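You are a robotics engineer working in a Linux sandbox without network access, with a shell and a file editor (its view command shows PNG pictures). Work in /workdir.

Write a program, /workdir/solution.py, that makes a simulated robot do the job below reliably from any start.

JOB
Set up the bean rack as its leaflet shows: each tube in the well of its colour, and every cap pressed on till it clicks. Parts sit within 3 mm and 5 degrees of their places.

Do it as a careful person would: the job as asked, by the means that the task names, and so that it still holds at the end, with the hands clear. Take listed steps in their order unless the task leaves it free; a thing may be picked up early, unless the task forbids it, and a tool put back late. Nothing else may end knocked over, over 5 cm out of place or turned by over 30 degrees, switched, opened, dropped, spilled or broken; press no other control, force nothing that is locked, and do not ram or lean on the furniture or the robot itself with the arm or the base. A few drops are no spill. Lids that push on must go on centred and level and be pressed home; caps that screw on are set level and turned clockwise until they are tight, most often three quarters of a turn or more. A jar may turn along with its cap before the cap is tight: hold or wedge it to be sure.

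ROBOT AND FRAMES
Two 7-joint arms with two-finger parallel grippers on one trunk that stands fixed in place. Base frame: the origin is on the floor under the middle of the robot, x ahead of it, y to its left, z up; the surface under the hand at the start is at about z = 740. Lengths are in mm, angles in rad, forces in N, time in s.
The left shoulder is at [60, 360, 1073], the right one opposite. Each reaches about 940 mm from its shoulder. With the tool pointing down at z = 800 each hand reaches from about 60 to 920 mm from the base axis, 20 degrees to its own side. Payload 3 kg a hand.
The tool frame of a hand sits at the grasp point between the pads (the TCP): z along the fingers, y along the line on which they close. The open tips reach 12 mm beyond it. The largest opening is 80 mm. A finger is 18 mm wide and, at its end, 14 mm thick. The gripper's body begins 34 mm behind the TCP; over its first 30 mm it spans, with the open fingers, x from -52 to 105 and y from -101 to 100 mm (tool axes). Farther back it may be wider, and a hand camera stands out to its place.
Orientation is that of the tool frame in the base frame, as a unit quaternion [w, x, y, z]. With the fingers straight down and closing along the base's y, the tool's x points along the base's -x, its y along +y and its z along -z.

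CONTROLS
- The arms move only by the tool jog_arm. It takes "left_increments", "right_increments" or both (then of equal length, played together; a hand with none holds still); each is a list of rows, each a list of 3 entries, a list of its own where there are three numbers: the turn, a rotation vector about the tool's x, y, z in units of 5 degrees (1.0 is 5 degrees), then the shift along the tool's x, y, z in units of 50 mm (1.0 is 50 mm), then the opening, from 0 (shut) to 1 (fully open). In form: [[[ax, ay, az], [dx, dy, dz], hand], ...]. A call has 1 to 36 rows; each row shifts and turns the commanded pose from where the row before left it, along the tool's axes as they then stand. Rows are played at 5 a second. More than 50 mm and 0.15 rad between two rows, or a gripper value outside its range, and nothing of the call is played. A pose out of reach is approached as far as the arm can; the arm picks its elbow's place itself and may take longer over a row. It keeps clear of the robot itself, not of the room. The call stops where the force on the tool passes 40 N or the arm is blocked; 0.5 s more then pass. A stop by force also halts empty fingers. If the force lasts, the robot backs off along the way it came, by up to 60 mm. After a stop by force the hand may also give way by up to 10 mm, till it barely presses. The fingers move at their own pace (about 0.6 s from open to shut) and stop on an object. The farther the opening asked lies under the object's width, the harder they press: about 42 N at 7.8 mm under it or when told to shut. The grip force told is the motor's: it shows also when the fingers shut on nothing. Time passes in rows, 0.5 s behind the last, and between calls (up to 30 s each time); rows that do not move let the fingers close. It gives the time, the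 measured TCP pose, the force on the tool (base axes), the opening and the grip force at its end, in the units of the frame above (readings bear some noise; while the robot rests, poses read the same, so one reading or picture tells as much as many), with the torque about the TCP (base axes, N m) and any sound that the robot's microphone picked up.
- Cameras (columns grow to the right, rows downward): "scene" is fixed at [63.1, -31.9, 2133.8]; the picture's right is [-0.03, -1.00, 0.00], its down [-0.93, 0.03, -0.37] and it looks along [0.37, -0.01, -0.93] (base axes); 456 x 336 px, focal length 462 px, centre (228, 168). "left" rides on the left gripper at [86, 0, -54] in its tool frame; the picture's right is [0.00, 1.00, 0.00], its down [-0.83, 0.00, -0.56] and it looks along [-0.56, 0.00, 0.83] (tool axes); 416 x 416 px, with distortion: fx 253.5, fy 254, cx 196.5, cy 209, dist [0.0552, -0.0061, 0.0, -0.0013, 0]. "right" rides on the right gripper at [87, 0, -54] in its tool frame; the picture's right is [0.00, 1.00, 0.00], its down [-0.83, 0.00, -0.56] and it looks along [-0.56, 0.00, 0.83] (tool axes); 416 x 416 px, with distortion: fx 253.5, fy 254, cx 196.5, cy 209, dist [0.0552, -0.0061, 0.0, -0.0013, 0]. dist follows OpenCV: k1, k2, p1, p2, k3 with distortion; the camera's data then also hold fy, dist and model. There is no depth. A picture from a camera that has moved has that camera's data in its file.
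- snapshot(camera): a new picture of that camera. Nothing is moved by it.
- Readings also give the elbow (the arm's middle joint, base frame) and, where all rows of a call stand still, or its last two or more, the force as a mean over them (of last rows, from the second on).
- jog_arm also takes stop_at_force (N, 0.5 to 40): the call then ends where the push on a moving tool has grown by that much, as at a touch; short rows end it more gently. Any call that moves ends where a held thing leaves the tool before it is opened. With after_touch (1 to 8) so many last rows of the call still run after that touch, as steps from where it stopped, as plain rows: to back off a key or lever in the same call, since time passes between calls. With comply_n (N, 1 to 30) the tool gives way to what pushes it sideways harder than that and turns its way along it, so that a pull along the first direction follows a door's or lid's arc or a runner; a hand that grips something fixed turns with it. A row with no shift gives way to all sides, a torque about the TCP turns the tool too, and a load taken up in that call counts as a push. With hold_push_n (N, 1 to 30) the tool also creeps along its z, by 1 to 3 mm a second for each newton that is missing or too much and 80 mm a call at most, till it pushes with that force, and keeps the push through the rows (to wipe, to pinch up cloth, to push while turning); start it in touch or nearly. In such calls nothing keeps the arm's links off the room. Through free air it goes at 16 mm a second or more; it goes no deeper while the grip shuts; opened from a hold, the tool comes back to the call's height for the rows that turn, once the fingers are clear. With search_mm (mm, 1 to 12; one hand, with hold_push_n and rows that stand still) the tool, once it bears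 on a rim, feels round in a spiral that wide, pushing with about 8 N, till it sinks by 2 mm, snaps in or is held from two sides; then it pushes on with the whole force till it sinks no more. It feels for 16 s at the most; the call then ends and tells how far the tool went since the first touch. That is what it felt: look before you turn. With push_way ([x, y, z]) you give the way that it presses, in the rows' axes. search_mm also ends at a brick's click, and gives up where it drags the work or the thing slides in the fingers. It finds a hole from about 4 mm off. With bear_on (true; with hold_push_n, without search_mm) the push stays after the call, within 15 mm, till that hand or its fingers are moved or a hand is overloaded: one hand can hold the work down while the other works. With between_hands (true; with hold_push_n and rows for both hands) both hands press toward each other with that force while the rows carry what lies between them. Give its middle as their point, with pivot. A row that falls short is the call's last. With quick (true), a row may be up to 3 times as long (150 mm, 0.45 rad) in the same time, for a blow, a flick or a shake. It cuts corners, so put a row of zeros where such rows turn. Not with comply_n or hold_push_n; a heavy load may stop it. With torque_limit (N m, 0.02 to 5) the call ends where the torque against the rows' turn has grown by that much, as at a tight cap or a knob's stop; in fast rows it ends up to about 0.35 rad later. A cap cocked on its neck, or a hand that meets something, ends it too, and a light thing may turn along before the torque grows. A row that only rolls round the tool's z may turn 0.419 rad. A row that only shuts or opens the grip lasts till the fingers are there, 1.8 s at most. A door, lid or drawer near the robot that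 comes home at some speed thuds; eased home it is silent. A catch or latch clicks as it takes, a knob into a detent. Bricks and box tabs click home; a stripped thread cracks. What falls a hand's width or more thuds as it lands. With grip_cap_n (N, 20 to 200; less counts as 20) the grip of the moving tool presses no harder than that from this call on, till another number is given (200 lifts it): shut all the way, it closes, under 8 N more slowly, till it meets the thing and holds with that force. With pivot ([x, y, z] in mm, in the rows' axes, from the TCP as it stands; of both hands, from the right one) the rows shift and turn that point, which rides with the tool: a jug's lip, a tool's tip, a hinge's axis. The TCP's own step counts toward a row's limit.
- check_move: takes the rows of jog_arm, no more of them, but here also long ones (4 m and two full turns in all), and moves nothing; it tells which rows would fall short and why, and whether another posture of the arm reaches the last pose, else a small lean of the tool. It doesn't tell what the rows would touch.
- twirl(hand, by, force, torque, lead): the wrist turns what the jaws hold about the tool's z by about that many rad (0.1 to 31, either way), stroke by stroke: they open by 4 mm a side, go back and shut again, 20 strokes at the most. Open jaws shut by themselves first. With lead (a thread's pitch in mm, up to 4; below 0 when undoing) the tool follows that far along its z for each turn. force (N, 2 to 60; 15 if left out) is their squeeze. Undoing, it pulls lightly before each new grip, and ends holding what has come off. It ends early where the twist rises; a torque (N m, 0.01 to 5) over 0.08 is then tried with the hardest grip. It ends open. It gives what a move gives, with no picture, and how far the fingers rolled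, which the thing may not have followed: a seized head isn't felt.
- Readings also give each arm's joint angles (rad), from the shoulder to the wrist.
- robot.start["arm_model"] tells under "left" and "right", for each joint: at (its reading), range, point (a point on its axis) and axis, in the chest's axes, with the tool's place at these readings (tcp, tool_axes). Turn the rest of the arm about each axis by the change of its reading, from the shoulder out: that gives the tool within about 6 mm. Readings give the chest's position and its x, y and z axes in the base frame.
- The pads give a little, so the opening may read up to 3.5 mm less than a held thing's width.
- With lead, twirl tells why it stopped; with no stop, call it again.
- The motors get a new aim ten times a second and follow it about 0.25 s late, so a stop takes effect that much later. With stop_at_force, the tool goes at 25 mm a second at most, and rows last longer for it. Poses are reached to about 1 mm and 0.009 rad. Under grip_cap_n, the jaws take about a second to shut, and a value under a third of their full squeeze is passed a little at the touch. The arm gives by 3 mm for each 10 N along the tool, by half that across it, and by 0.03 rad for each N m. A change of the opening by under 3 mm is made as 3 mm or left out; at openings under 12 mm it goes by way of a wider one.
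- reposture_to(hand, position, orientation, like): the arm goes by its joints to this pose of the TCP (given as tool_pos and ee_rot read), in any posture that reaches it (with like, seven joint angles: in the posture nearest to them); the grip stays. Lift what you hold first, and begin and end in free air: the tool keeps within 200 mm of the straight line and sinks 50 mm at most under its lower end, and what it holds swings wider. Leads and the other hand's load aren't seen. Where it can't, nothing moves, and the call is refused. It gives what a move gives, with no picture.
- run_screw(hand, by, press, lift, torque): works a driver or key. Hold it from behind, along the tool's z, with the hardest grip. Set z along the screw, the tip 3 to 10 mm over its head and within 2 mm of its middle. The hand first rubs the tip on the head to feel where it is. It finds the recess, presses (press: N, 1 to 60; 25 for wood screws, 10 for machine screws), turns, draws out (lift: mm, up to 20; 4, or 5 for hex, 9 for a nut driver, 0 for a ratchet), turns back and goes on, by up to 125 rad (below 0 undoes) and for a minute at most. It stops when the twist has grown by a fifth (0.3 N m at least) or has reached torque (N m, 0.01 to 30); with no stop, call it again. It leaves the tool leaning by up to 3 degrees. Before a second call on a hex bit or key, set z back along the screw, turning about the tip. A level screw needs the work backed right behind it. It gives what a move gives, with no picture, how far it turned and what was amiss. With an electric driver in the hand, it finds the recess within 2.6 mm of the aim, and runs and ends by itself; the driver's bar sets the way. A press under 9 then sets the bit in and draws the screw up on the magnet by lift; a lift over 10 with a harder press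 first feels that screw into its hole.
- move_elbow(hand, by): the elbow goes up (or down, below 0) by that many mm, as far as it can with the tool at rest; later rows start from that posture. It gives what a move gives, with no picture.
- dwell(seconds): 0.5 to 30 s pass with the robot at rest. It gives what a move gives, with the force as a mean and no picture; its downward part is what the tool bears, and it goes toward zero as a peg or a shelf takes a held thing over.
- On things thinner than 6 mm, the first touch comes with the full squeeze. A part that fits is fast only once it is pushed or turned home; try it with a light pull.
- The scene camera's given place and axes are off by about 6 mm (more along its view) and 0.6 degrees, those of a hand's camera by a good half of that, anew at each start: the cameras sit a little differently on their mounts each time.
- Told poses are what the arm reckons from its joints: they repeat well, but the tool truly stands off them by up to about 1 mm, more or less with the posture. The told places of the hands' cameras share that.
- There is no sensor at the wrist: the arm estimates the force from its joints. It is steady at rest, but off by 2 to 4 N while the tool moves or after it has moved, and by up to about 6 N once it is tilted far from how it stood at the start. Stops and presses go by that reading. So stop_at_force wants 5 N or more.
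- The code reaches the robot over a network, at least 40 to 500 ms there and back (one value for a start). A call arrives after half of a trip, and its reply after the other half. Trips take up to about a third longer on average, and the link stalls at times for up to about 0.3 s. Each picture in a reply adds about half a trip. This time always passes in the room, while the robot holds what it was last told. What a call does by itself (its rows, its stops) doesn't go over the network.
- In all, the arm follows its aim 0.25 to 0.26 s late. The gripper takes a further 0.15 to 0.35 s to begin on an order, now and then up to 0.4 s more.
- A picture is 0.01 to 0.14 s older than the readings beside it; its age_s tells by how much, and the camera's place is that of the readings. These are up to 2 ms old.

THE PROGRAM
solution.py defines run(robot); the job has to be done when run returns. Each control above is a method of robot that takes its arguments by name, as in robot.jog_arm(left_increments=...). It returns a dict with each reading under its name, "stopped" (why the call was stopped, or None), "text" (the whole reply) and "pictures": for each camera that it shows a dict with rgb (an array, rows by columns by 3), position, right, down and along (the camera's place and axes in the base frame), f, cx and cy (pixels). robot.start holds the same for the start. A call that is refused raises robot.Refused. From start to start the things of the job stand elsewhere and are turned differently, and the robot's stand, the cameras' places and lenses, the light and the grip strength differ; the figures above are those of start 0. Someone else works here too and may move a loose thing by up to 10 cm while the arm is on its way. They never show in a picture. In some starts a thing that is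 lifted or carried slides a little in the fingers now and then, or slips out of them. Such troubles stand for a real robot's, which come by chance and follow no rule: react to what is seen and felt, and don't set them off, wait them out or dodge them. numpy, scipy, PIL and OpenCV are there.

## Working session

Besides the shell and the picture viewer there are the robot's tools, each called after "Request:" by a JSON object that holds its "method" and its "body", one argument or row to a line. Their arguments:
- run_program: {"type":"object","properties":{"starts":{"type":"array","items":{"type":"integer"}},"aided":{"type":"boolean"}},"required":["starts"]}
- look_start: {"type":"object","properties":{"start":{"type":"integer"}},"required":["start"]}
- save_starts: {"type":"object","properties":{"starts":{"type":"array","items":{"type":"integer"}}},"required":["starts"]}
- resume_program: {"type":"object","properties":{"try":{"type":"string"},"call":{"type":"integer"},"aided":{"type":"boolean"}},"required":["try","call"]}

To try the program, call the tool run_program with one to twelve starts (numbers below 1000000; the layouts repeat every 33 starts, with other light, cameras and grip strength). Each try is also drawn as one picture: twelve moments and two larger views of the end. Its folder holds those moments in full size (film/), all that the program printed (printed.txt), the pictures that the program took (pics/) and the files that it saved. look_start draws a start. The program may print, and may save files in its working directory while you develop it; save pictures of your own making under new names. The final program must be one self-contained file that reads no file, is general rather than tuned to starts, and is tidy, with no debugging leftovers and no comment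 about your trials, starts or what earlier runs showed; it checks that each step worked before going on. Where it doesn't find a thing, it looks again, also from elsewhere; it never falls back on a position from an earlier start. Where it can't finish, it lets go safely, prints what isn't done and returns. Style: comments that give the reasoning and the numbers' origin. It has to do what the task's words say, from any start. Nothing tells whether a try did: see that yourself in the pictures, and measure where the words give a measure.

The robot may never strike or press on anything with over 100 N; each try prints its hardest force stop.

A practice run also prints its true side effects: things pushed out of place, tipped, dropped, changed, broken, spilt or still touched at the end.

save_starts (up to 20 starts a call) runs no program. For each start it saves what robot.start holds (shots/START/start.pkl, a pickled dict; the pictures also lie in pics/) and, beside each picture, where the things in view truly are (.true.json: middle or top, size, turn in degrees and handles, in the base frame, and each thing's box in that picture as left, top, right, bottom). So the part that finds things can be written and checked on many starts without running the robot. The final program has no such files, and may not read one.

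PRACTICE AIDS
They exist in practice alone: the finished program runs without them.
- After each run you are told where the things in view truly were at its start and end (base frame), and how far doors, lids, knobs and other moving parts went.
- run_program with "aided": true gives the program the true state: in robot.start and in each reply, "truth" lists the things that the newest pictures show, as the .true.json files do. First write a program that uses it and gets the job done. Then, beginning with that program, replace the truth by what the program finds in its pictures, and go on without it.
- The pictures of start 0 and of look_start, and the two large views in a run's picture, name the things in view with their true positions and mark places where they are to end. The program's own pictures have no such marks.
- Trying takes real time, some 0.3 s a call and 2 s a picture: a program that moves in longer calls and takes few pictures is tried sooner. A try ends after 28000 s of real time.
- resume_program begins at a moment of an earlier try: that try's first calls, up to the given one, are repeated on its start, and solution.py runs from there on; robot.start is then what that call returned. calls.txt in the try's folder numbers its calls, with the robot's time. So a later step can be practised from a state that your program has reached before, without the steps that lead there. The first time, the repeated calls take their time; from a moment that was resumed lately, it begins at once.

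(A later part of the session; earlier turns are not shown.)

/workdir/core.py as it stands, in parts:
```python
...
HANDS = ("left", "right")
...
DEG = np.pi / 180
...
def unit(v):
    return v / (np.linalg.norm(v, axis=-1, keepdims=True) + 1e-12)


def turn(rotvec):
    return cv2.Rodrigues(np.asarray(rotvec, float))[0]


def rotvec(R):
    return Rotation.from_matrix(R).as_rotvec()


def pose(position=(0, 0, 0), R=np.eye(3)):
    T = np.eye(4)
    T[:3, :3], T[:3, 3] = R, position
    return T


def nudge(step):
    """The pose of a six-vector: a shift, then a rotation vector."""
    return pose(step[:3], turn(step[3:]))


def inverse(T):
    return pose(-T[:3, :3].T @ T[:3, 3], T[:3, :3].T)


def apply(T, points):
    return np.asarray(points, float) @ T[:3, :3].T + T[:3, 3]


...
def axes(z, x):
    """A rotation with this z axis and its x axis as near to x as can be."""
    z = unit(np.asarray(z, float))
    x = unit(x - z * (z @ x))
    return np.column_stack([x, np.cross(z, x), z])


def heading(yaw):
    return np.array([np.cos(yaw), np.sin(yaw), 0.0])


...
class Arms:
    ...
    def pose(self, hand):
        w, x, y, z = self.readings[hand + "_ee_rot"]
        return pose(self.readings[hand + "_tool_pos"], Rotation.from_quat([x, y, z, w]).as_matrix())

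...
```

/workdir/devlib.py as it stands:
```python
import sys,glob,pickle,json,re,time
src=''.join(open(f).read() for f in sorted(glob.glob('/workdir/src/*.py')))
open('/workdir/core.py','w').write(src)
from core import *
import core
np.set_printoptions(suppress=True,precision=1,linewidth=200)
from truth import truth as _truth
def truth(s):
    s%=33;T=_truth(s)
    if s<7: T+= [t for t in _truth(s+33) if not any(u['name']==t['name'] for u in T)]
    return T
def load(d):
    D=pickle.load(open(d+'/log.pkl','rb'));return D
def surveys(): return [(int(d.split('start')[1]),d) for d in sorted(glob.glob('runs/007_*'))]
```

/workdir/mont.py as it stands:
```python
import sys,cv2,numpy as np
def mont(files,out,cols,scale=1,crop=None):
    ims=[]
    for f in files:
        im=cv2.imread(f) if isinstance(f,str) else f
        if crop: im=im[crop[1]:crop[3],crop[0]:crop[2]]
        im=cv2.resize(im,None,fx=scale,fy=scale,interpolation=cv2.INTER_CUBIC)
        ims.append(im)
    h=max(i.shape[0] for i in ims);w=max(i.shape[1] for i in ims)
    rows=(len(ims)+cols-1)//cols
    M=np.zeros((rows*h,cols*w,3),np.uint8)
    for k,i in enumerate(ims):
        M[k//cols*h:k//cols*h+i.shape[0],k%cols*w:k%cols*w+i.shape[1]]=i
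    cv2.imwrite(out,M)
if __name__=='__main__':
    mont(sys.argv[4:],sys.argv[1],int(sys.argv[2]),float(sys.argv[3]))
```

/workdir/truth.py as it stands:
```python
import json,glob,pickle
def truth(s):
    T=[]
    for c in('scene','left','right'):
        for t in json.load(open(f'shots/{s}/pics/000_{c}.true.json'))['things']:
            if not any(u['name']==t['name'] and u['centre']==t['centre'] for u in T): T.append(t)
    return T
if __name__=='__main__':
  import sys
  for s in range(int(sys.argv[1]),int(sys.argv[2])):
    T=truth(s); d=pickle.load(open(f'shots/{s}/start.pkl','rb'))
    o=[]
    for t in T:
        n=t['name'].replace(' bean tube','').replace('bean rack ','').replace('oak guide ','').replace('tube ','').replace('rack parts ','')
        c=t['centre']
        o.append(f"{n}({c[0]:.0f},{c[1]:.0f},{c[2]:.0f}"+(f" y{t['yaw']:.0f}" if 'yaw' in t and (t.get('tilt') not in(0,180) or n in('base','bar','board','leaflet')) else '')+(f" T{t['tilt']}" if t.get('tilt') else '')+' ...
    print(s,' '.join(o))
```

View /workdir/v/a.png

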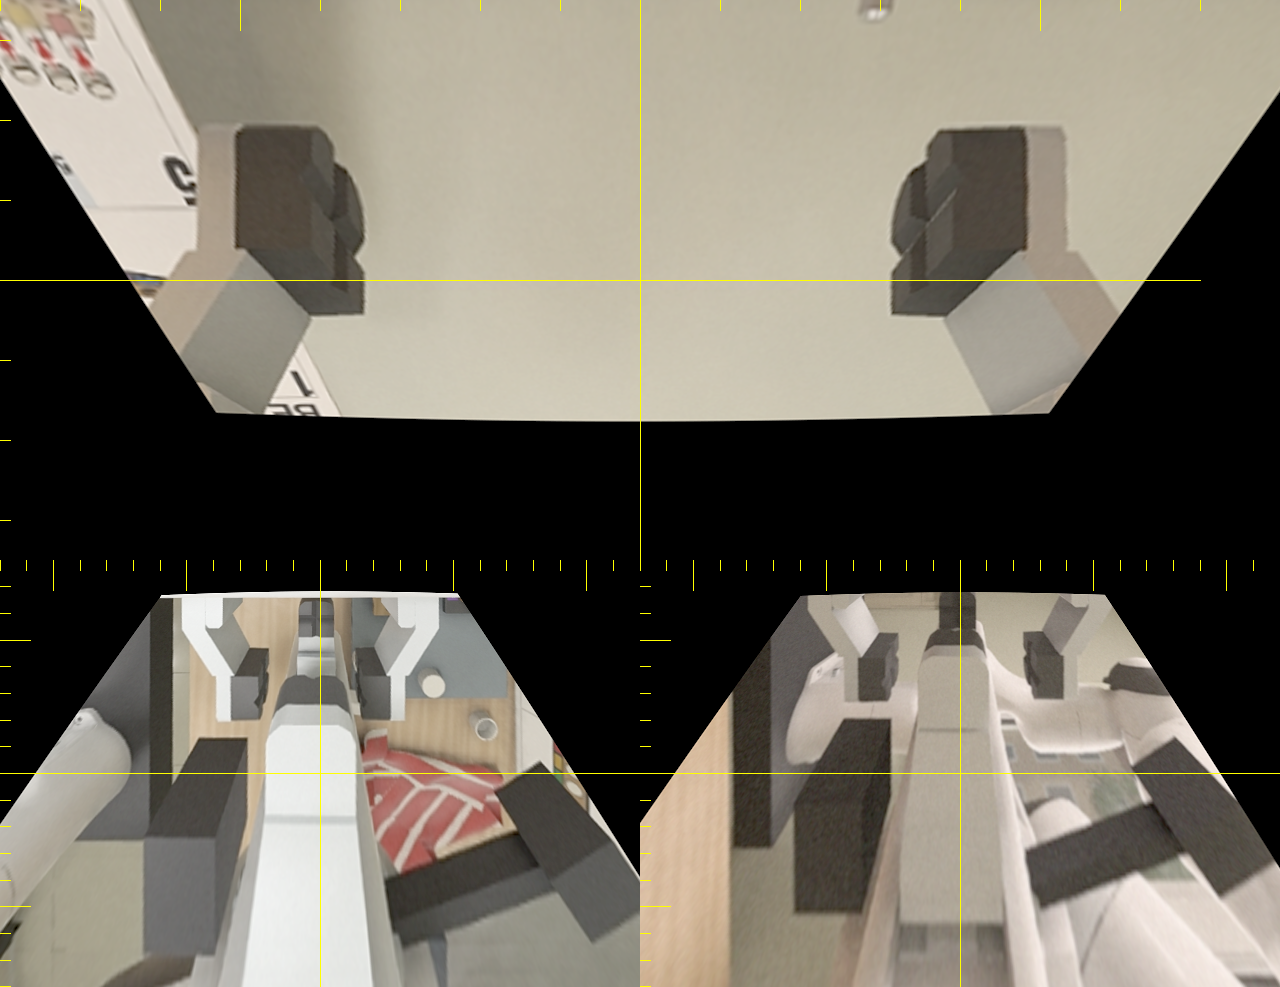

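```bash
cd /workdir; cat > src/a_parts.py <<'E'

# ---------------------------------------------------------------- the things of the job
# All sizes were measured in calibrated hand-camera pictures.

TABLE = 740.0
BOARD = TABLE + 16
COLOURS = ("red", "yellow", "green", "blue", "purple")  # the wells' order along x, and the leaflet's order
PITCH = 50.0

# Base: origin on the wooden block, over the middle well; the labels lie towards -y.
BASE_HEIGHT = 19.0
WELL_RADIUS, WELL_DEPTH = 15.9, 7.0
BLOCK_HALF = (121.0, 23.0)
LABEL_Y, LABEL_HALF = -34.0, (21.0, 8.5)
POST_X, SHOULDER, PIN_TOP = 132.0, 32.0, 46.0

# Bar: origin in the middle of its upper face. It starts on two rests, 75 mm before the board's middle.
BAR_HALF, BAR_THICK = (143.0, 23.0), 10.0
HOLE_RADIUS, PIN_HOLE_RADIUS = 15.7, 4.6
BAR_ON_RESTS = BOARD + 9 + BAR_THICK
BAR_SEAT = pose(Z * (SHOULDER + BAR_THICK))

# Tube: origin in its middle, z towards the foil. The beans end 9 mm above the band and 22 mm below it.
TUBE_RADIUS, TUBE_HALF, FOIL_RADIUS = 15.0, 47.5, 14.4
BAND = (-22.5, 30.5)
BAND_MIDDLE = sum(BAND) / 2

# Cap: origin in its middle, z towards the closed end.
CAP_RADIUS, CAP_HALF = 18.0, 9.0

# Bands and labels as (hue in degrees, its tolerance, least saturation). Wood has hue 30 and stays under 0.6.
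PAINT = {"red": (2, 14, 0.48), "yellow": (46, 13, 0.68), "green": (118, 38, 0.3),
         "blue": (222, 20, 0.44), "purple": (282, 28, 0.3)}


def well_x(colour):
    return PITCH * (COLOURS.index(colour) - 2)


def hand_boxes(gap):
    """The hand in its tool frame, as (low corner, high corner): tips and shanks of the fingers, then the rest."""
    fingers = [((-9, 0, -7), (9, 15, 12)), ((-10, 6, -17), (10, 22, -7)), ((-11, 10, -36), (11, 28, -17))]
    boxes = [np.sort((np.array(box) + Y * gap / 2) * (1, side, 1), axis=0) for box in fingers for side in (-1, 1)]
    return boxes + [np.array(box, float) for box in (
        ((-28, -102, -105), (28, 102, -34)),    # body
        ((-53, -16, -72), (-28, 16, -35)),      # box on its back
        ((28, -7, -100), (76, 7, -68)),         # camera stalk
        ((72, -16, -90), (106, 16, -42)),       # camera
        ((-60, -60, -170), (60, 60, -105)))]    # flange

E
cat > src/c_vision.py <<'E'

# ---------------------------------------------------------------- pictures

def ramp(value, low, high):
    return np.clip((value - low) / (high - low), 0, 1)


def corners(box):
    return np.array(list(itertools.product(*np.transpose(box))), float)


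class View:
    """One picture of a hand camera, with the maps that the searches read."""

    def __init__(self, picture, hand, tool, gap, mounts):
        self.hand, self.tool, self.mounts = hand, tool, mounts
        self.told = pose(picture["position"], axes(picture["along"], np.array(picture["right"])))
        self.focal = np.array([picture["f"], picture.get("fy", picture["f"])])
        self.centre = np.array([picture["cx"], picture["cy"]])
        self.dist = np.array(picture.get("dist", np.zeros(5)), float)
        self.rgb = picture["rgb"].astype(np.float32)
        smooth = cv2.GaussianBlur(self.rgb, (0, 0), 0.8)
        hue, self.saturation, _ = cv2.split(cv2.cvtColor((smooth + 3) / 258, cv2.COLOR_RGB2HSV))
        self.light = np.log(smooth.mean(2) + 8)
        self.paint = {name: ramp(np.abs((hue - middle + 180) % 360 - 180), spread + 3, spread - 3)
                      * ramp(self.saturation, least - 0.07, least + 0.03)
                      for name, (middle, spread, least) in PAINT.items()}
        self.wood = ramp(np.abs(hue - 32), 22, 16) * ramp(self.saturation, 0.2, 0.3) * ramp(self.saturation, 0.75, 0.68)
        self.free = np.zeros(self.light.shape, np.float32)
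        self.free[2:-2, 2:-2] = 1
        for box in hand_boxes(gap)[:6]:
            # 2 mm of margin, but none on the pads' side, where a held thing shows
            self.hide(apply(tool, corners(box + [[-2, 0, -1], [2, 0, 0]])))

    @property
    def camera(self):
        return self.told @ self.mounts[self.hand]

    def hide(self, points):
        """Takes the picture of a convex body out of use."""
        pixels = self.project(points, limit=3)
        if np.isfinite(pixels).all():
            cv2.fillConvexPoly(self.free, cv2.convexHull(np.round(pixels).astype(np.int32)), 0)

    def project(self, points, limit=1.4):
        """Pixels of the points; not a number behind the camera and far outside the picture."""
        local = apply(inverse(self.camera), points)
        xy = local[..., :2] / np.where(local[..., 2:] > 10, local[..., 2:], np.nan)
        x, y = xy[..., 0], xy[..., 1]
        k1, k2, p1, p2, k3 = self.dist
        r2 = x * x + y * y
        r2 = np.where(r2 < limit ** 2, np.minimum(r2, 2), np.nan)
        scale = 1 + r2 * (k1 + r2 * (k2 + r2 * k3))
        bent = np.stack([x * scale + 2 * p1 * x * y + p2 * (r2 + 2 * x * x),
                         y * scale + 2 * p2 * x * y + p1 * (r2 + 2 * y * y)], -1)
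        return bent * self.focal + self.centre

    def on_level(self, pixel, height):
        """Where the pixel's ray meets a level plane."""
        K = np.array([[self.focal[0], 0, self.centre[0]], [0, self.focal[1], self.centre[1]], [0, 0, 1]])
        ray = self.camera[:3, :3] @ np.r_[cv2.undistortPoints(np.float64([[pixel]]), K, self.dist).ravel(), 1]
        return self.camera[:3, 3] + ray * (height - self.camera[2, 3]) / min(ray[2], -1e-3)

    def scale(self, point):
        """Pixels per mm at the point."""
        return self.focal[0] / np.linalg.norm(point - self.camera[:3, 3], axis=-1)

    def read(self, image, points):
        """The image's values at the points, and whether each is in sight."""
        pixels = self.project(points)
        return sample(image, pixels), sample(self.free, pixels) > 0.99


def sample(image, pixels):
    """Bilinear values; 0 outside the image."""
    flat = np.nan_to_num(pixels.reshape(-1, 2), nan=-9).astype(np.float32)
    rows = np.concatenate([flat, np.zeros((1024 - len(flat) % 1024, 2), np.float32)]).reshape(-1, 1024, 2)
    values = cv2.remap(image, rows, None, cv2.INTER_LINEAR).reshape((-1,) + image.shape[2:])
    return values[:len(flat)].reshape(pixels.shape[:-1] + image.shape[2:])


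# ---------------------------------------------------------------- outlines, and fitting them to edges
# An outline gives, for a camera at `eye` in the thing's frame, pieces (points, tangents, outward ways, kind).
# The kind says what the edge looks like going outward: "fall" gets darker, a colour's name leaves that colour,
# "any" is any change.

def ring(radius, z=0.0, count=24, x=0.0):
    way = np.array([heading(a) for a in (np.arange(count) + 0.5) * 2 * np.pi / count])
    return way * radius + (x, 0, z), np.cross(Z, way), way


def hole(x, radius, count=20):
    points, tangents, way = ring(radius, 0, count, x)
    return points, tangents, -way, "fall"


def rectangle(middle, half, counts):
    points, tangents, ways = [], [], []
    for (along, across), count, sign in itertools.product(((0, 1), (1, 0)), [counts], (-1, 1)):
        for t in np.linspace(-0.85, 0.85, count[along]):
            tangents.append(np.eye(3)[along])
            ways.append(np.eye(3)[across] * sign)
            points.append(middle + tangents[-1] * t * half[along] + ways[-1] * half[across])
    return np.array(points), np.array(tangents), np.array(ways)


def part(piece, keep, kind):
    return piece[0][keep], piece[1][keep], piece[2][keep], kind


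def faces(piece, eye):
    """Whether the side wall at each point is turned to the eye."""
    return ((eye - piece[0]) * piece[2]).sum(1) > 0


def flanks(eye, radius, heights, kind):
    """The two straight sides of a cylinder round z."""
    spread = np.arccos(min(1, radius / max(np.hypot(eye[0], eye[1]), 1e-6)))
    ways = np.repeat([heading(np.arctan2(eye[1], eye[0]) + s * spread) for s in (-1, 1)], len(heights), axis=0)
    piece = ways * radius + np.outer(np.tile(heights, 2), Z), np.tile(Z, (len(ways), 1)), ways
    return part(piece, np.full(len(ways), spread > 0.5), kind)


def plank_outline(half, holes):
    """Where a plank's side is in sight, its upper edge hardly shows, so that edge is left out."""
    edge = rectangle(np.zeros(3), half, (18, 4))
    return lambda eye: holes + [part(edge, ~faces(edge, eye), "fall")]


bar_outline = plank_outline(BAR_HALF, [hole(well_x(c), HOLE_RADIUS) for c in COLOURS]
                            + [hole(s * POST_X, PIN_HOLE_RADIUS, 8) for s in (-1, 1)])
block_outline = plank_outline(BLOCK_HALF, [hole(well_x(c), WELL_RADIUS) for c in COLOURS])
LABELS = [rectangle(np.array([well_x(c), LABEL_Y, -WELL_DEPTH]), LABEL_HALF, (5, 3)) + (c,) for c in COLOURS]


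def base_outline(eye):
    # From behind, the block hides the labels' inner edges.
    return block_outline(eye) + [part(p, (p[2][:, 1] < 0.5) | (eye[1] < 0.2 * eye[2]), p[3]) for p in LABELS]


def tube_outline(colour, foil=False):
    def outline(eye):
        pieces = [flanks(eye, TUBE_RADIUS, np.linspace(BAND[0] + 4, BAND[1] - 4, 10), colour)]
        for z, way in zip(BAND, (-Z, Z)):
            points, tangents, radial = ring(TUBE_RADIUS, z, 32)
            square_on = (unit(eye - points) * radial).sum(1) > 0.15
            pieces.append(part((points, tangents, np.tile(way, (32, 1))), square_on, colour))
        if foil and eye[2] > TUBE_HALF + 15:
            pieces.append(ring(FOIL_RADIUS, TUBE_HALF, 32) + ("any",))
        return pieces
    return outline


def cap_outline(eye):
    """The rim turned to the eye, the far rim where the wall is in sight, and the flanks."""
    up = np.sign(eye[2])
    near, far = ring(CAP_RADIUS, up * CAP_HALF, 36), ring(CAP_RADIUS, -up * CAP_HALF, 36)
    return [part(near, ~faces(near, eye), "white"), part(near, faces(near, eye), "any"),
            part(far, faces(far, eye), "white"), flanks(eye, CAP_RADIUS, (-5, 0, 5), "white")]


def edge_strength(view, pixels, kind):
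    """How much of an edge of this kind lies at each place of the search lines (0.5 px apart)."""
    slope = gaussian_filter1d(sample(view.rgb, pixels), 1.6, axis=1, order=1, mode="nearest") * 2
    if kind == "fall":
        return -slope.mean(2)
    if kind == "white":  # against wood, blue falls the most; against the grey board, red does
        return np.maximum(-slope[..., 2], np.maximum(-slope[..., 0], slope[..., 0] - slope[..., 2]))
    strength = np.sqrt((slope ** 2).mean(2))
    if kind in PAINT:
        paint = np.pad(sample(view.paint[kind], pixels), ((0, 0), (6, 6)), "edge")
        strength *= np.clip(paint[:, :-12] - paint[:, 12:], 0, 1)
    return strength


def find_edges(view, outline, T, reach):
    """Looks across the outline, `reach` mm to either side.

    Returns for each point in sight: how it moves across its edge with a nudge of T (px), how far its edge lies
    (px) and whether one was found.
    """
    span = np.ceil(np.clip(reach * view.scale(T[:3, 3]), 1.5, 20))
    steps = np.arange(-span - 1, span + 1.1, 0.5)
    slopes, misses, found = [np.zeros((0, 6))], [np.zeros(0)], [np.zeros(0, bool)]
    for points, tangents, ways, kind in outline(inverse(T)[:3] @ view.camera[:, 3]):
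        pixels, along, outward, *moved = view.project(apply(T, points + 0.1 * np.array(
            [0 * points, tangents, ways] + [0 * points + axis for axis in (X, Y, Z)])))
        normal = unit((along - pixels) @ [[0, 1], [-1, 0]])
        normal *= np.sign(((outward - pixels) * normal).sum(1))[:, None]
        lines = pixels[:, None] + steps[:, None] * normal[:, None]
        clear = sample(view.free, lines) > 0.99
        seen = clear[:, np.abs(steps) <= 2].all(1)
        if not seen.any():
            continue
        strength = edge_strength(view, lines[seen], kind)
        inner = strength[:, 1:-1]
        peaks = (inner > strength[:, :-2]) & (inner >= strength[:, 2:]) & clear[seen][:, 1:-1]
        best = (inner * peaks / (1 + (steps[1:-1] / span) ** 2)).argmax(1)
        row = np.arange(len(best))
        before, top, after = (strength[row, best + k] for k in range(3))
        misses.append(steps[best + 1] + 0.25 * (before - after) / np.minimum(before - 2 * top + after, -1e-6))
        found.append(peaks[row, best] & (top > 2.5))
        shift = ((np.array(moved) - pixels) * normal).sum(2).T[seen] / 0.1
        slopes.append(np.hstack([shift, np.cross(points[seen], shift)]))
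    return np.vstack(slopes), np.concatenate(misses), np.concatenate(found)


EDGE_NOISE = 0.5                                   # px; neighbouring points err alike
ARM_NOISE = np.diag([0.4] * 3 + [0.08 * DEG] * 3) ** 2  # how far one picture's told pose is off against another's
FREE = np.array([30, 30, 30, 0.3, 0.3, 0.3])


def equations(edges, step, tolerance):
    """One picture's normal equations for a nudge, with stray edges weighted down."""
    slopes, misses, found = edges
    weights = found / (1 + ((misses - slopes @ step) / tolerance) ** 2) ** 2 / EDGE_NOISE ** 2
    H, g = slopes.T @ (slopes * weights[:, None]), slopes.T @ (weights * misses)
    fade = np.linalg.inv(np.eye(6) + H @ ARM_NOISE)
    return fade @ H, fade @ g


def fit(views, outline, start, slack=FREE, reaches=(8, 5, 3, 2, 1.5)):
    """Fits a pose, held to `start` within `slack` (in the thing's axes).

    Returns it, the share of its outline that lies on edges, and how many points of it were in sight.
    """
    T, prior = start, np.diag(1 / np.asarray(slack, float) ** 2)
    for reach in reaches:
        edges = [find_edges(view, outline, T, reach) for view in views]
        drift = inverse(start) @ T
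        pull = -prior @ np.r_[drift[:3, 3], rotvec(drift[:3, :3])]
        step = np.zeros(6)
        for share in (1, 0.6, 0.4, 0.3):
            parts = [equations(e, step, max(0.9, share * reach * v.scale(T[:3, 3]))) for e, v in zip(edges, views)]
            step = np.linalg.solve(prior + sum(H for H, _ in parts), pull + sum(g for _, g in parts))
        T = T @ nudge(step)
    hits = np.concatenate([found & (np.abs(misses - slopes @ step) < 1.2) for slopes, misses, found in edges])
    return T, hits.sum() / max(len(hits), 1), len(hits)


def calibrate(views, things, mounts):
    """Finds how the cameras really sit on the hands, from things (outline, pose, slack) seen from many sides."""
    poses = [T for _, T, _ in things]
    slack = np.concatenate([[3] * 3 + [0.4 * DEG] * 3] * 2 + [s for _, _, s in things])
    total = np.zeros(len(slack))
    for reach in (8, 5, 3, 2, 2):
        A, b = np.diag(1 / slack ** 2), -total / slack ** 2
        for view, (k, (outline, _, _)) in itertools.product(views, enumerate(things)):
            edges = find_edges(view, outline, poses[k], reach)
            if edges[2].sum() < 40:
                continue
            # Moving the camera looks like moving the thing the other way.
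            relative = inverse(poses[k]) @ view.camera
            R, p = relative[:3, :3], relative[:3, 3]
            link = np.zeros((6, len(slack)))
            first = 6 * HANDS.index(view.hand)
            link[:, first:first + 6] = -np.block([[R, np.cross(p, R.T).T], [0 * R, R]])
            link[:, 12 + 6 * k:18 + 6 * k] = np.eye(6)
            H, g = equations(edges, np.zeros(6), max(1.2, 0.5 * reach * view.scale(poses[k][:3, 3])))
            A, b = A + link.T @ H @ link, b + link.T @ g
        step = np.linalg.solve(A, b)
        total += step
        for hand, change in zip(HANDS, step[:12].reshape(2, 6)):
            mounts[hand] = mounts[hand] @ nudge(change)
        poses = [T @ nudge(change) for T, change in zip(poses, step[12:].reshape(-1, 6))]
    return poses

E
cat > src/d_find.py <<'E'

# ---------------------------------------------------------------- finding the things

CELL = 3.0
WORK_AREA = ((200, -560), (1060, 620))
LEVEL = np.array([30, 30, 0.5, 0.2 * DEG, 0.2 * DEG, 0.3])  # slack of a thing that stands flat at a known height


class Plan:
    """A plan of part of the table, onto which pictures are laid at a chosen height."""

    def __init__(self, near=None, radius=170):
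        low, high = WORK_AREA if near is None else (near[:2] - radius, near[:2] + radius)
        self.low = np.array(low, float)
        self.grid = np.stack(np.meshgrid(np.arange(low[0], high[0], CELL), np.arange(low[1], high[1], CELL)), -1)

    def points(self, height):
        return np.dstack([self.grid, np.full(self.grid.shape[:2], height)])

    def fuse(self, views, height, measure):
        """The mean over the views of measure(view, pixels); steep views count the most, and one alone less."""
        points, total, weight = self.points(height), 0, 0.15
        for view in views:
            pixels = view.project(points)
            share = cv2.erode(sample(view.free, pixels), np.ones((7, 7))) * unit(view.camera[:3, 3] - points)[..., 2] ** 2
            total, weight = total + share * measure(view, pixels), weight + share
        return (total / weight).astype(np.float32)

    def at(self, image, points):
        return sample(image, (points[..., :2] - self.low) / CELL)

    def peaks(self, image, height, least, count):
        top = (image == maximum_filter(image, 7)) & (image > least)
        return self.points(height)[top][np.argsort(-image[top])[:count]]


def annulus_mean(image, inner, outer):
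    n = int(outer / CELL)
    radius = CELL * np.hypot(*np.mgrid[-n:n + 1, -n:n + 1])
    kernel = ((radius >= inner) & (radius <= outer)).astype(np.float32)
    return cv2.filter2D(image, -1, kernel / kernel.sum())


def best_row(plan, maps, height):
    """The best row of five marks a pitch apart, mark k being read in maps[k]: (score, pose of its middle)."""
    ways = np.array([heading(a) for a in np.arange(0, 360, 2) * DEG])
    best = 0.0, None
    for k, image in enumerate(maps):
        for peak in plan.peaks(image, height, 0.1, 10):
            scores = np.mean([np.sqrt(plan.at(m, peak + ways * PITCH * (j - k)).clip(0)) for j, m in enumerate(maps)], 0)
            way = ways[scores.argmax()]
            if scores.max() > best[0]:
                best = scores.max(), pose(peak + way * PITCH * (2 - k), axes(Z, way))
    return best


def find_base(views, near=None, outline=base_outline):
    """The base, by its row of coloured labels."""
    plan, results = Plan(near, 280), []
    for support in (BOARD, TABLE):
        height = support + BASE_HEIGHT - WELL_DEPTH
        maps = [annulus_mean(plan.fuse(views, height, lambda v, px: sample(v.paint[c], px)), 0, 9) for c in COLOURS]
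        score, row = best_row(plan, maps, height)
        if score > 0.3:
            results.append(fit(views, outline, row @ pose((0, -LABEL_Y, WELL_DEPTH)), reaches=(12, 10, 8, 5, 3, 2)))
    T, share, _ = max(results, key=lambda r: r[1], default=(None, 0, 0))
    return T if share > 0.4 else None


def find_bar(views, base, near=None):
    """The loose bar, by its row of dark holes in wood."""
    def holes(view, pixels):
        light = sample(view.light, pixels)
        depth = annulus_mean(light, 18, 22) - annulus_mean(light, 0, 11)
        return np.clip(depth, 0, 0.6) * annulus_mean(sample(view.wood, pixels), 18, 22) ** 2

    plan, results = Plan(near, 280), []
    for height in (BAR_ON_RESTS, BOARD + BAR_THICK, TABLE + BAR_THICK):
        local = apply(inverse(base), plan.points(height))
        off_base = (np.abs(local[..., 0]) > 130) | (np.abs(local[..., 1]) > 25)
        score, row = best_row(plan, [plan.fuse(views, height, holes) * off_base] * 5, height)
        if score > 0.25:
            results.append(fit(views, bar_outline, row, reaches=(10, 8, 5, 3, 2)))
    T, share, _ = max(results, key=lambda r: r[1], default=(None, 0, 0))
    return T if share > 0.4 else None


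def band_scores(views, colour, poses):
    """For each pose, how well the band would be of the colour and its surroundings not: 0 to 1."""
    middles, axis = np.array([T[:3, 3] for T in poses]), np.array([T[:3, 2] for T in poses])
    # (angle round the tube from the eye, radius, height)
    inside = [(a, TUBE_RADIUS, z) for a in (-0.8, 0, 0.8) for z in np.linspace(BAND[0] + 5, BAND[1] - 5, 5)]
    outside = [(a, TUBE_RADIUS + 6, z) for a in (-1.5, 1.5) for z in np.linspace(BAND[0] + 5, BAND[1] - 5, 3)]
    outside += [(a, TUBE_RADIUS, z) for a in (-0.5, 0, 0.5) for z in (BAND[0] - 8, BAND[1] + 8)]
    angle, radius, height = np.array(inside + outside).T[..., None]
    total, weight = 0, 0.25
    for view in views:
        sight = unit(view.camera[:3, 3] - middles)
        across = np.cross(axis, sight)
        side, front = unit(across)[:, None], unit(np.cross(across, axis))[:, None]
        paint, seen = view.read(view.paint[colour], middles[:, None] + height * axis[:, None]
                                + radius * (np.cos(angle) * front + np.sin(angle) * side))
        share = seen.all(1) * (across ** 2).sum(1) * np.minimum(view.scale(middles), 1)
        score = paint[:, :len(inside)].mean(1) - 1.5 * paint[:, len(inside):].mean(1)
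        total, weight = total + share * score.clip(0), weight + share
    return total / weight


def foil_end_lead(views, T):
    """How much lighter it is beyond the band's upper end than beyond its lower, where the beans go on."""
    middle, axis, total, weight = apply(T, Z * BAND_MIDDLE), T[:3, 2], 0, 0.02
    for view in views:
        sight = unit(view.camera[:3, 3] - middle)
        side = unit(np.cross(axis, sight))
        front, levels = np.cross(side, axis), []
        for end in (1, -1):
            tip = middle + end * axis * 42  # between where the beans would end above the band and below it
            outermost = -np.sign(end * axis @ (view.camera[:3, 3] - tip)) * front * 9
            levels.append(view.read(view.light, tip + outermost + np.outer((-4, 0, 4), side)))
        if levels[0][1].all() and levels[1][1].all():
            share = (1 - (sight @ axis) ** 2) ** 2 * min(view.scale(middle), 1.5) ** 2
            total, weight = total + share * (levels[0][0].mean() - levels[1][0].mean()), weight + share
    return total / weight


def is_upright(T):
    return T[2, 2] > 0.7


def settle_tube(views, colour, T):
    """Fits a tube near T. A lying one gets its z towards the foil."""
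    if is_upright(T):
        return fit(views, tube_outline(colour), pose(T[:3, 3]), (30, 30, 1, 0.5 * DEG, 0.5 * DEG, 0.01))
    slack = (1.5, 30, 30, 0.5, 3 * DEG, 0.01)
    T, share, count = fit(views, tube_outline(colour), pose(T[:3, 3], axes(T[:3, 2], Z)), slack)
    if foil_end_lead(views, T) < 0:
        T = T @ pose(2 * BAND_MIDDLE * Z, turn(np.pi * X))
    return T, share, count


def find_tube(views, colour, near=None, radius=170):
    """A loose tube, by its band: each patch of the colour suggests poses, and all views judge them."""
    guesses = []
    for view in views:
        mask = cv2.morphologyEx((view.paint[colour] * view.free > 0.5).astype(np.uint8), cv2.MORPH_CLOSE, np.ones((3, 3)))
        _, _, stats, centroids = cv2.connectedComponentsWithStats(mask)
        for area, pixel in zip(stats[1:, cv2.CC_STAT_AREA], centroids[1:]):
            spot = view.on_level(pixel, BOARD + 20)
            inside = (spot[:2] > WORK_AREA[0]).all() and (spot[:2] < WORK_AREA[1]).all()
            if inside and 250 < area / view.scale(spot) ** 2 < 4500:  # a band shows 30 x 53 mm, more when it stands
                for support in (TABLE, BOARD):
                    guesses.append(pose(view.on_level(pixel, support + TUBE_HALF + BAND_MIDDLE) - Z * BAND_MIDDLE))
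                    middle = view.on_level(pixel, support + TUBE_RADIUS)
                    guesses += [pose(middle - heading(a) * BAND_MIDDLE, axes(heading(a), Z))
                                for a in np.arange(0, 180, 15) * DEG]
    guesses = [T for T in guesses if near is None or np.linalg.norm(T[:2, 3] - near[:2]) < radius]
    if not guesses:
        return None
    tried, results = [], []
    for k in np.argsort(-band_scores(views, colour, guesses)):
        if len(tried) < 5 and all(np.linalg.norm(guesses[k][:3, 3] - T[:3, 3]) > 12 for T in tried):
            tried.append(guesses[k])
            T, share, _ = settle_tube(views, colour, guesses[k])
            results.append((band_scores(views, colour, [T])[0] * share, T))
    score, T = max(results, key=lambda r: r[0])
    DBG.append(sorted([round(float(r[0]),2) for r in results])[::-1])
    return T if score > 0.15 else None
DBG=[]
E
cat >> devlib.py <<'E'
def views_of(log,mounts=None):
    m=mounts or {h:np.eye(4) for h in HANDS}
    return [View(l['picture'],l['hand'],l['tool'],l['gap'],m) for l in log],m
def draw(v,items,scale=2):
    im=cv2.resize(v.rgb[...,::-1].astype(np.uint8),None,fx=scale,fy=scale,interpolation=cv2.INTER_CUBIC)
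    for outline,T in items:
        for p in outline(inverse(T)[:3]@v.camera[:,3]):
            if len(p[0]):
                q=v.project(apply(T,p[0]));ok=sample(v.free,q)>.99
                for u,o in zip(q,ok):
                    if np.isfinite(u).all(): cv2.circle(im,tuple(np.round(((u+.5)*scale-.5)*8).astype(int)),8,(0,255,0) if o else (0,0,255),-1,cv2.LINE_AA,3)
    return im
def get(T,n): return [t for t in T if t['name'].startswith(n)]
def yawof(v): return np.degrees(np.arctan2(v[1],v[0]))
E
cat > t.py <<'E'
from devlib import *
cal={}
for s,d in surveys():
    T=truth(s);t0=time.time();V,m=views_of(load(d)['log'])
    b=find_base(V);t1=time.time();a=find_bar(V,b);t2=time.time()
    b,a=calibrate(V,[(base_outline,b,FREE),(bar_outline,a,FREE)],m);t3=time.time()
    tb=get(T,'bean rack base')[0];ta=get(T,'oak')[0]
    print(s,'base',apply(b,[0,-6,13.5])-tb['centre'],round((yawof(b[:,0])-tb['yaw']+180)%360-180,1),'bar',apply(a,[0,0,-5])-ta['centre'],rotvec(a[:3,:3]@turn(-Z*np.arctan2(a[1,0],a[0,0])))/DEG,[round(fit(V,o,p,reaches=(2,))[1],2) for o,p in((base_outline,b),(bar_outline,a))],*[np.r_[m[h][:3,3],rotvec(m[h][:3,:3])/DEG] for h in HANDS],'%.1f %.1f %.1f'%(t1-t0,t2-t1,t3-t2))
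    cal[s]=(m,b,a);o=''
    for c in COLOURS:
        P=find_tube(V,c);t=get(T,c+' bean')[0]
        o+=f" {c} "+('NONE' if P is None else str(P[:3,3]-t['centre'])+('' if is_upright(P) else f" dir{(yawof(P[:,2])-t['yaw']+180)%360-180:.0f} lead{foil_end_lead(V,P):.2f}"))+str(DBG[-1][:2])
    print('   ',o,'%.1f'%(time.time()-t3))
pickle.dump(cal,open('data/cal.pkl','wb'))
E
python3 t.py
```

```text
Traceback (most recent call last):
  File "/workdir/t.py", line 5, in <module>
    b=find_base(V);t1=time.time();a=find_bar(V,b);t2=time.time()
                                    ~~~~~~~~^^^^^
  File "/workdir/core.py", line 592, in find_bar
    local = apply(inverse(base), plan.points(height))
                  ~~~~~~~^^^^^^
  File "/workdir/core.py", line 50, in inverse
    return pose(-T[:3, :3].T @ T[:3, 3], T[:3, :3].T)
                 ~^^^^^^^^
TypeError: 'NoneType' object is not subscriptable
```

```bash
cd /workdir; cat > t2.py <<'E'
from devlib import *
s,d=surveys()[0];V,m=views_of(load(d)['log'])
plan=Plan();h=768
maps = [annulus_mean(plan.fuse(V, h, lambda v, px: sample(v.paint[c], px)), 0, 9) for c in COLOURS]
print([x.max() for x in maps]);sc,row=best_row(plan,maps,h);print(sc,row)
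T,sh,n=fit(V,base_outline,row @ pose((0, -LABEL_Y, WELL_DEPTH)),reaches=(12,10,8,5,3,2));print(T,sh,n)
from mont import mont
mont([draw(V[k],[(base_outline,T)],1.5) for k in(2,4,5,9,11,12)],'v/a.png',3)
E
python3 t2.py
```

```text
[np.float32(0.88409543), np.float32(0.8227756), np.float32(0.8179931), np.float32(0.73507583), np.float32(0.93504775)]
0.6012599 [[ -0.4  -0.9   0.  719.9]
 [  0.9  -0.4   0.   37.1]
 [  0.    0.    1.  768. ]
 [  0.    0.    0.    1. ]]
[[ -0.4  -0.9  -0.  692.2]
 [  0.9  -0.4  -0.    7.7]
 [  0.   -0.    1.  774.9]
 [  0.    0.    0.    1. ]] 0.39096385542168677 1660
```

View /workdir/v/a.png

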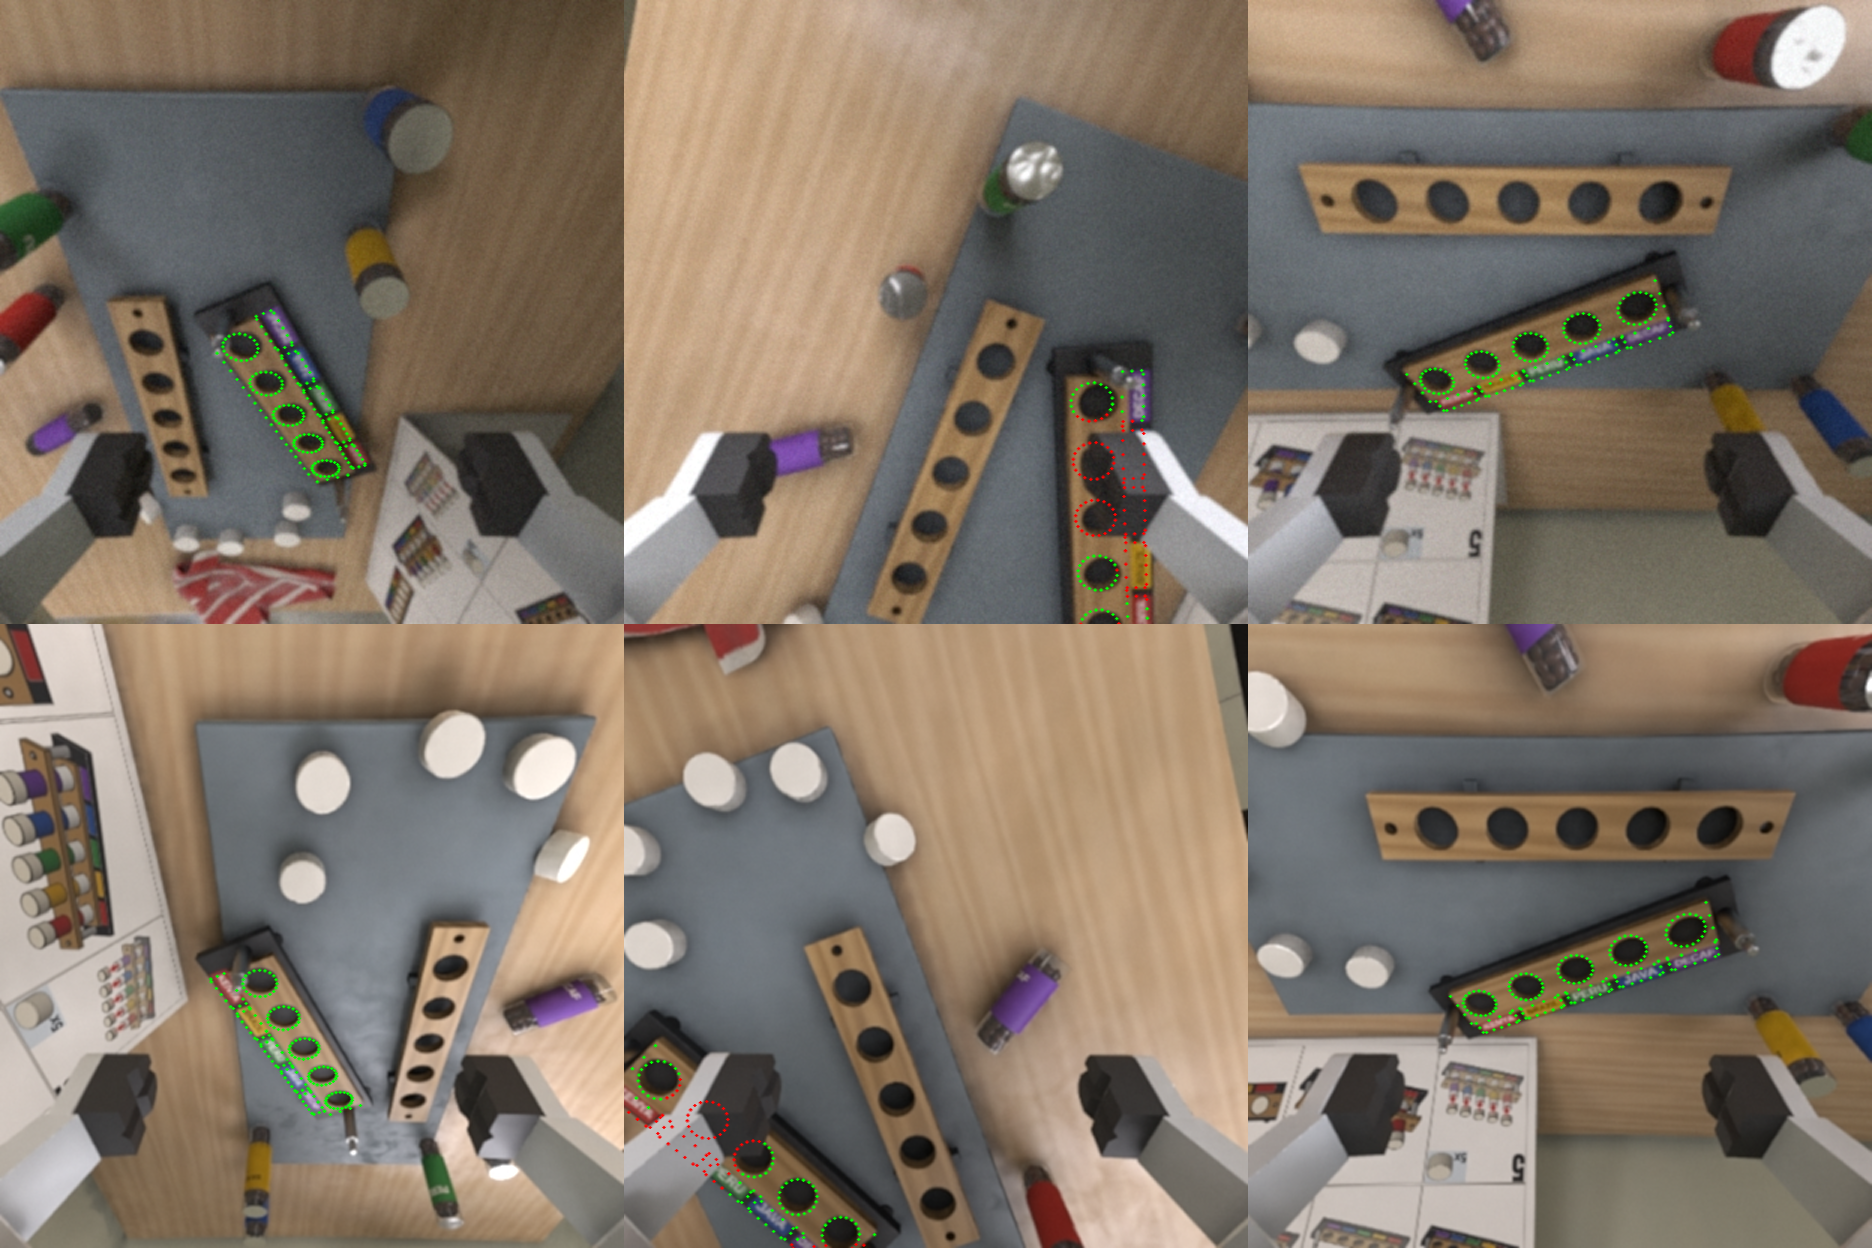

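```bash
cd /workdir; python3 - <<'E'
import re
p='src/c_vision.py';s=open(p).read()
s=s.replace("""    hits = np.concatenate([found & (np.abs(misses - slopes @ step) < 1.2) for slopes, misses, found in edges])
""","""    hits = np.concatenate([found & (np.abs(misses - slopes @ step) < max(1.2, 0.5 * reach * view.scale(T[:3, 3])))
                           for view, (slopes, misses, found) in zip(views, edges)])
""")
open(p,'w').write(s)
p='src/d_find.py';s=open(p).read()
s=s.replace("reaches=(12, 10, 8, 5, 3, 2)","reaches=(12, 10, 8, 6)").replace("reaches=(10, 8, 5, 3, 2)","reaches=(10, 8, 6)")
open(p,'w').write(s)
E
python3 t.py
cat > t2.py <<'E'
from devlib import *
cal=pickle.load(open('data/cal.pkl','rb'))
for s,d in surveys():
    m,b,a=cal[s];V,m=views_of(load(d)['log'],m);o=[]
    for v in V: v.raw=v.rgb.copy()
    for h in HANDS:
      for g in(1,1.5,2.2):
        r=[]
        for v in V:
            if v.hand!=h: continue
            v.rgb=(v.raw/128)**g*128/g
            sl,mi,fo=find_edges(v,lambda e:[hole(well_x(c),WELL_RADIUS) for c in COLOURS],b,3)
            if fo.sum()>60:r.append(mi[fo].mean())
        o.append(np.mean(r))
    print(s,np.round(o,2).tolist())
E
python3 t2.py
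```

```text
34 base [ 1.  -0.6 -0.7] -0.2 bar [ 0.3 -0.1 -1.8] [-0.   0.6 -0. ] [np.float64(0.77), np.float64(0.97)] [-2.5  0.2  4.  -0.4  0.1  0. ] [-2.1 -1.1  2.8 -0.3 -0.2 -0.2] 2.2 1.3 0.4
     red NONE[0.1, 0.06] yellow [ 0.5 -0.1 -0.5][0.64, 0.64] green [ 0.2 -0.  -1.3][0.52, 0.14] blue [ 0.6  0.1 -0.8][0.36, 0.23] purple [ 0.1 -0.4 -1.7] dir-90 lead0.52[0.73, 0.73] 2.5
35 base [-0.2  0.8 -0.3] 0.2 bar [ 0.   0.6 -0.5] [-0.1  0.6 -0. ] [np.float64(0.85), np.float64(0.97)] [-1.1 -0.3 -0.6 -0.2  0.4 -0.2] [-0.9  0.3  5.5 -0.3  0.1 -0.4] 2.2 1.4 0.4
     red NONE[0.07, 0.06] yellow [ 0.4  0.1 -0.4] dir90 lead0.13[0.66, 0.66] green [-0.3  0.6 -0.6][0.5, 0.04] blue [-0.1  1.   0.6][0.52, 0.52] purple [0.  1.  0.5][0.72, 0.72] 2.6
36 base [-0.9  1.1 -0.3] -0.0 bar [-0.7  1.1 -1.4] [-0.  1. -0.] [np.float64(0.8), np.float64(1.0)] [ 3.3  0.6 -2.9 -0.2 -0.1 -0.2] [ 1.6 -1.2 -0.5  0.3 -0.3  0.1] 2.2 1.3 0.4
     red [-0.6  1.  -0.9][0.59, 0.34] yellow [-0.8  1.1 -0.8][0.71, 0.71] green [-0.7  0.7 -0.7][0.58, 0.05] blue [-0.7  1.1  0.3][0.58, 0.17] purple [-1.1  0.8 -0.8] dir-90 lead0.17[0.5, 0.31] 2.4
38 base [-0.1 -0.6 -0.4] -0.1 bar [-0.5 -0.3 -1.2] [-0.   0.4 -0. ] [np.float64(0.8), np.float64(0.97)] [-0.3  0.6 -4.6 -0.3  0.2 -0. ] [ 1.1 -0.4  3.2 -0.4  0.2 -0.1] 1.9 1.1 0.3
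     red [-0.5  0.1 -1.2] dir90 lead0.35[0.81, 0.81] yellow [-0.5 -0.5  0.3][0.71, 0.71] green [-0.1  0.2 -1.2][0.61, 0.14] blue [-0.1 -0.3  0.4][0.37, 0.24] purple [-0.6 -0.3 -0.6][0.62, 0.13] 2.4
41 base [ 0.1 -0.6  0.2] 0.5 bar [ 0.3 -0.5 -0.4] [-0.1  0.4 -0. ] [np.float64(0.82), np.float64(0.99)] [1.2 2.6 1.  0.3 0.2 0.4] [-3.6  0.6 -0.4 -0.4  0.2 -0.2] 1.8 1.2 0.3
     red [ 0.   0.1 -0.3][0.72, 0.06] yellow [0.  0.4 0.8][0.7, 0.7] green NONE[0.06, 0.04] blue [0.1 0.5 0.8][0.5, 0.5] purple [0.5 0.4 0.7][0.45, 0.09] 2.7
42 base [-0.4  0.8  0.5] 0.2 bar [-0.2  0.7 -1.1] [0.1 0.4 0. ] [np.float64(0.87), np.float64(0.99)] [-0.6 -1.5  6.4 -0.3 -0.2 -0.2] [-2.2 -4.1  8.1 -0.2  0.1  0.1] 2.1 1.3 0.4
     red [-0.7  0.9 -0.6] dir-90 lead0.05[0.58, 0.47] yellow [ 0.2  0.4 -0.3] dir90 lead0.06[0.75, 0.75] green [-0.7  0.1 -0.4][0.57, 0.09] blue [-0.6  0.8  0.7][0.51, 0.08] purple NONE[0.13, 0.06] 2.7
45 base [-0.9  0.3 -0.3] 0.1 bar [-0.2  0.6 -1.8] [0.1 2.1 0. ] [np.float64(0.82), np.float64(0.9)] [ 0.   3.9  1.1  0.3  0.1 -0.4] [-0.3 -0.8 -7.4 -0.3  0.2 -0.2] 2.2 1.5 0.4
     red NONE[0.09, 0.07] yellow [-1.2 -0.3 -0.5] dir-90 lead0.22[0.37, 0.2] green [-0.2  0.6 -1.4][0.64, 0.14] blue [-0.9  0.2  0.6][0.64, 0.64] purple [-0.1  0.8 -1.7] dir88 lead0.02[0.39, 0.12] 2.7
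46 base [ 0.2  0.5 -0.7] -0.4 bar [ 0.1 -0.4 -1.3] [-0.   0.8 -0. ] [np.float64(0.79), np.float64(0.95)] [-0.2 -0.3 -1.  -0.1  0.1  0. ] [-0.6 -2.5  0.4 -0.3  0.1  0.1] 2.2 1.4 0.4
     red [-0.4 -0.2 -1.1][0.68, 0.65] yellow [-0.2 -0.1  0.6][0.7, 0.7] green [ 0.1  0.2 -1.1][0.6, 0.12] blue [ 0.2  0.5 -1.3] dir-90 lead0.03[0.6, 0.58] purple [-0.2  0.2  0.2][0.55, 0.47] 2.8
48 base [-0.3 -0.6 -1. ] 0.1 bar [-0.4 -0.4 -1.1] [-0.   0.3 -0. ] [np.float64(0.81), np.float64(0.98)] [ 2.4 -1.3 -6.8  0.1  0.1 -0.5] [ 5.7  1.9  3.1 -0.3 -0.2  0. ] 2.1 1.4 0.4
     red [-1.5 -0.4 -0.3] dir89 lead0.51[0.76, 0.76] yellow [-1.1  7.9 -1.7] dir-91 lead0.02[0.59, 0.44] green [ 0.  -0.4 -0.8][0.52, 0.09] blue [-0.2 -0.5 -0.7][0.52, 0.11] purple [-1.5 -1.  -0.6] dir-90 lead0.40[0.74, 0.74] 2.7Traceback (most recent call last):
  File "/workdir/t.py", line 5, in <module>
    b=find_base(V);t1=time.time();a=find_bar(V,b);t2=time.time()
                                    ~~~~~~~~^^^^^
  File "/workdir/core.py", line 593, in find_bar
    local = apply(inverse(base), plan.points(height))
                  ~~~~~~~^^^^^^
  File "/workdir/core.py", line 50, in inverse
    return pose(-T[:3, :3].T @ T[:3, 3], T[:3, :3].T)
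                 ~^^^^^^^^
TypeError: 'NoneType' object is not subscriptable
Traceback (most recent call last):
  File "/workdir/t2.py", line 2, in <module>
    cal=pickle.load(open('data/cal.pkl','rb'))
                    ~~~~^^^^^^^^^^^^^^^^^^^^^
FileNotFoundError: [Errno 2] No such file or directory: 'data/cal.pkl'
```

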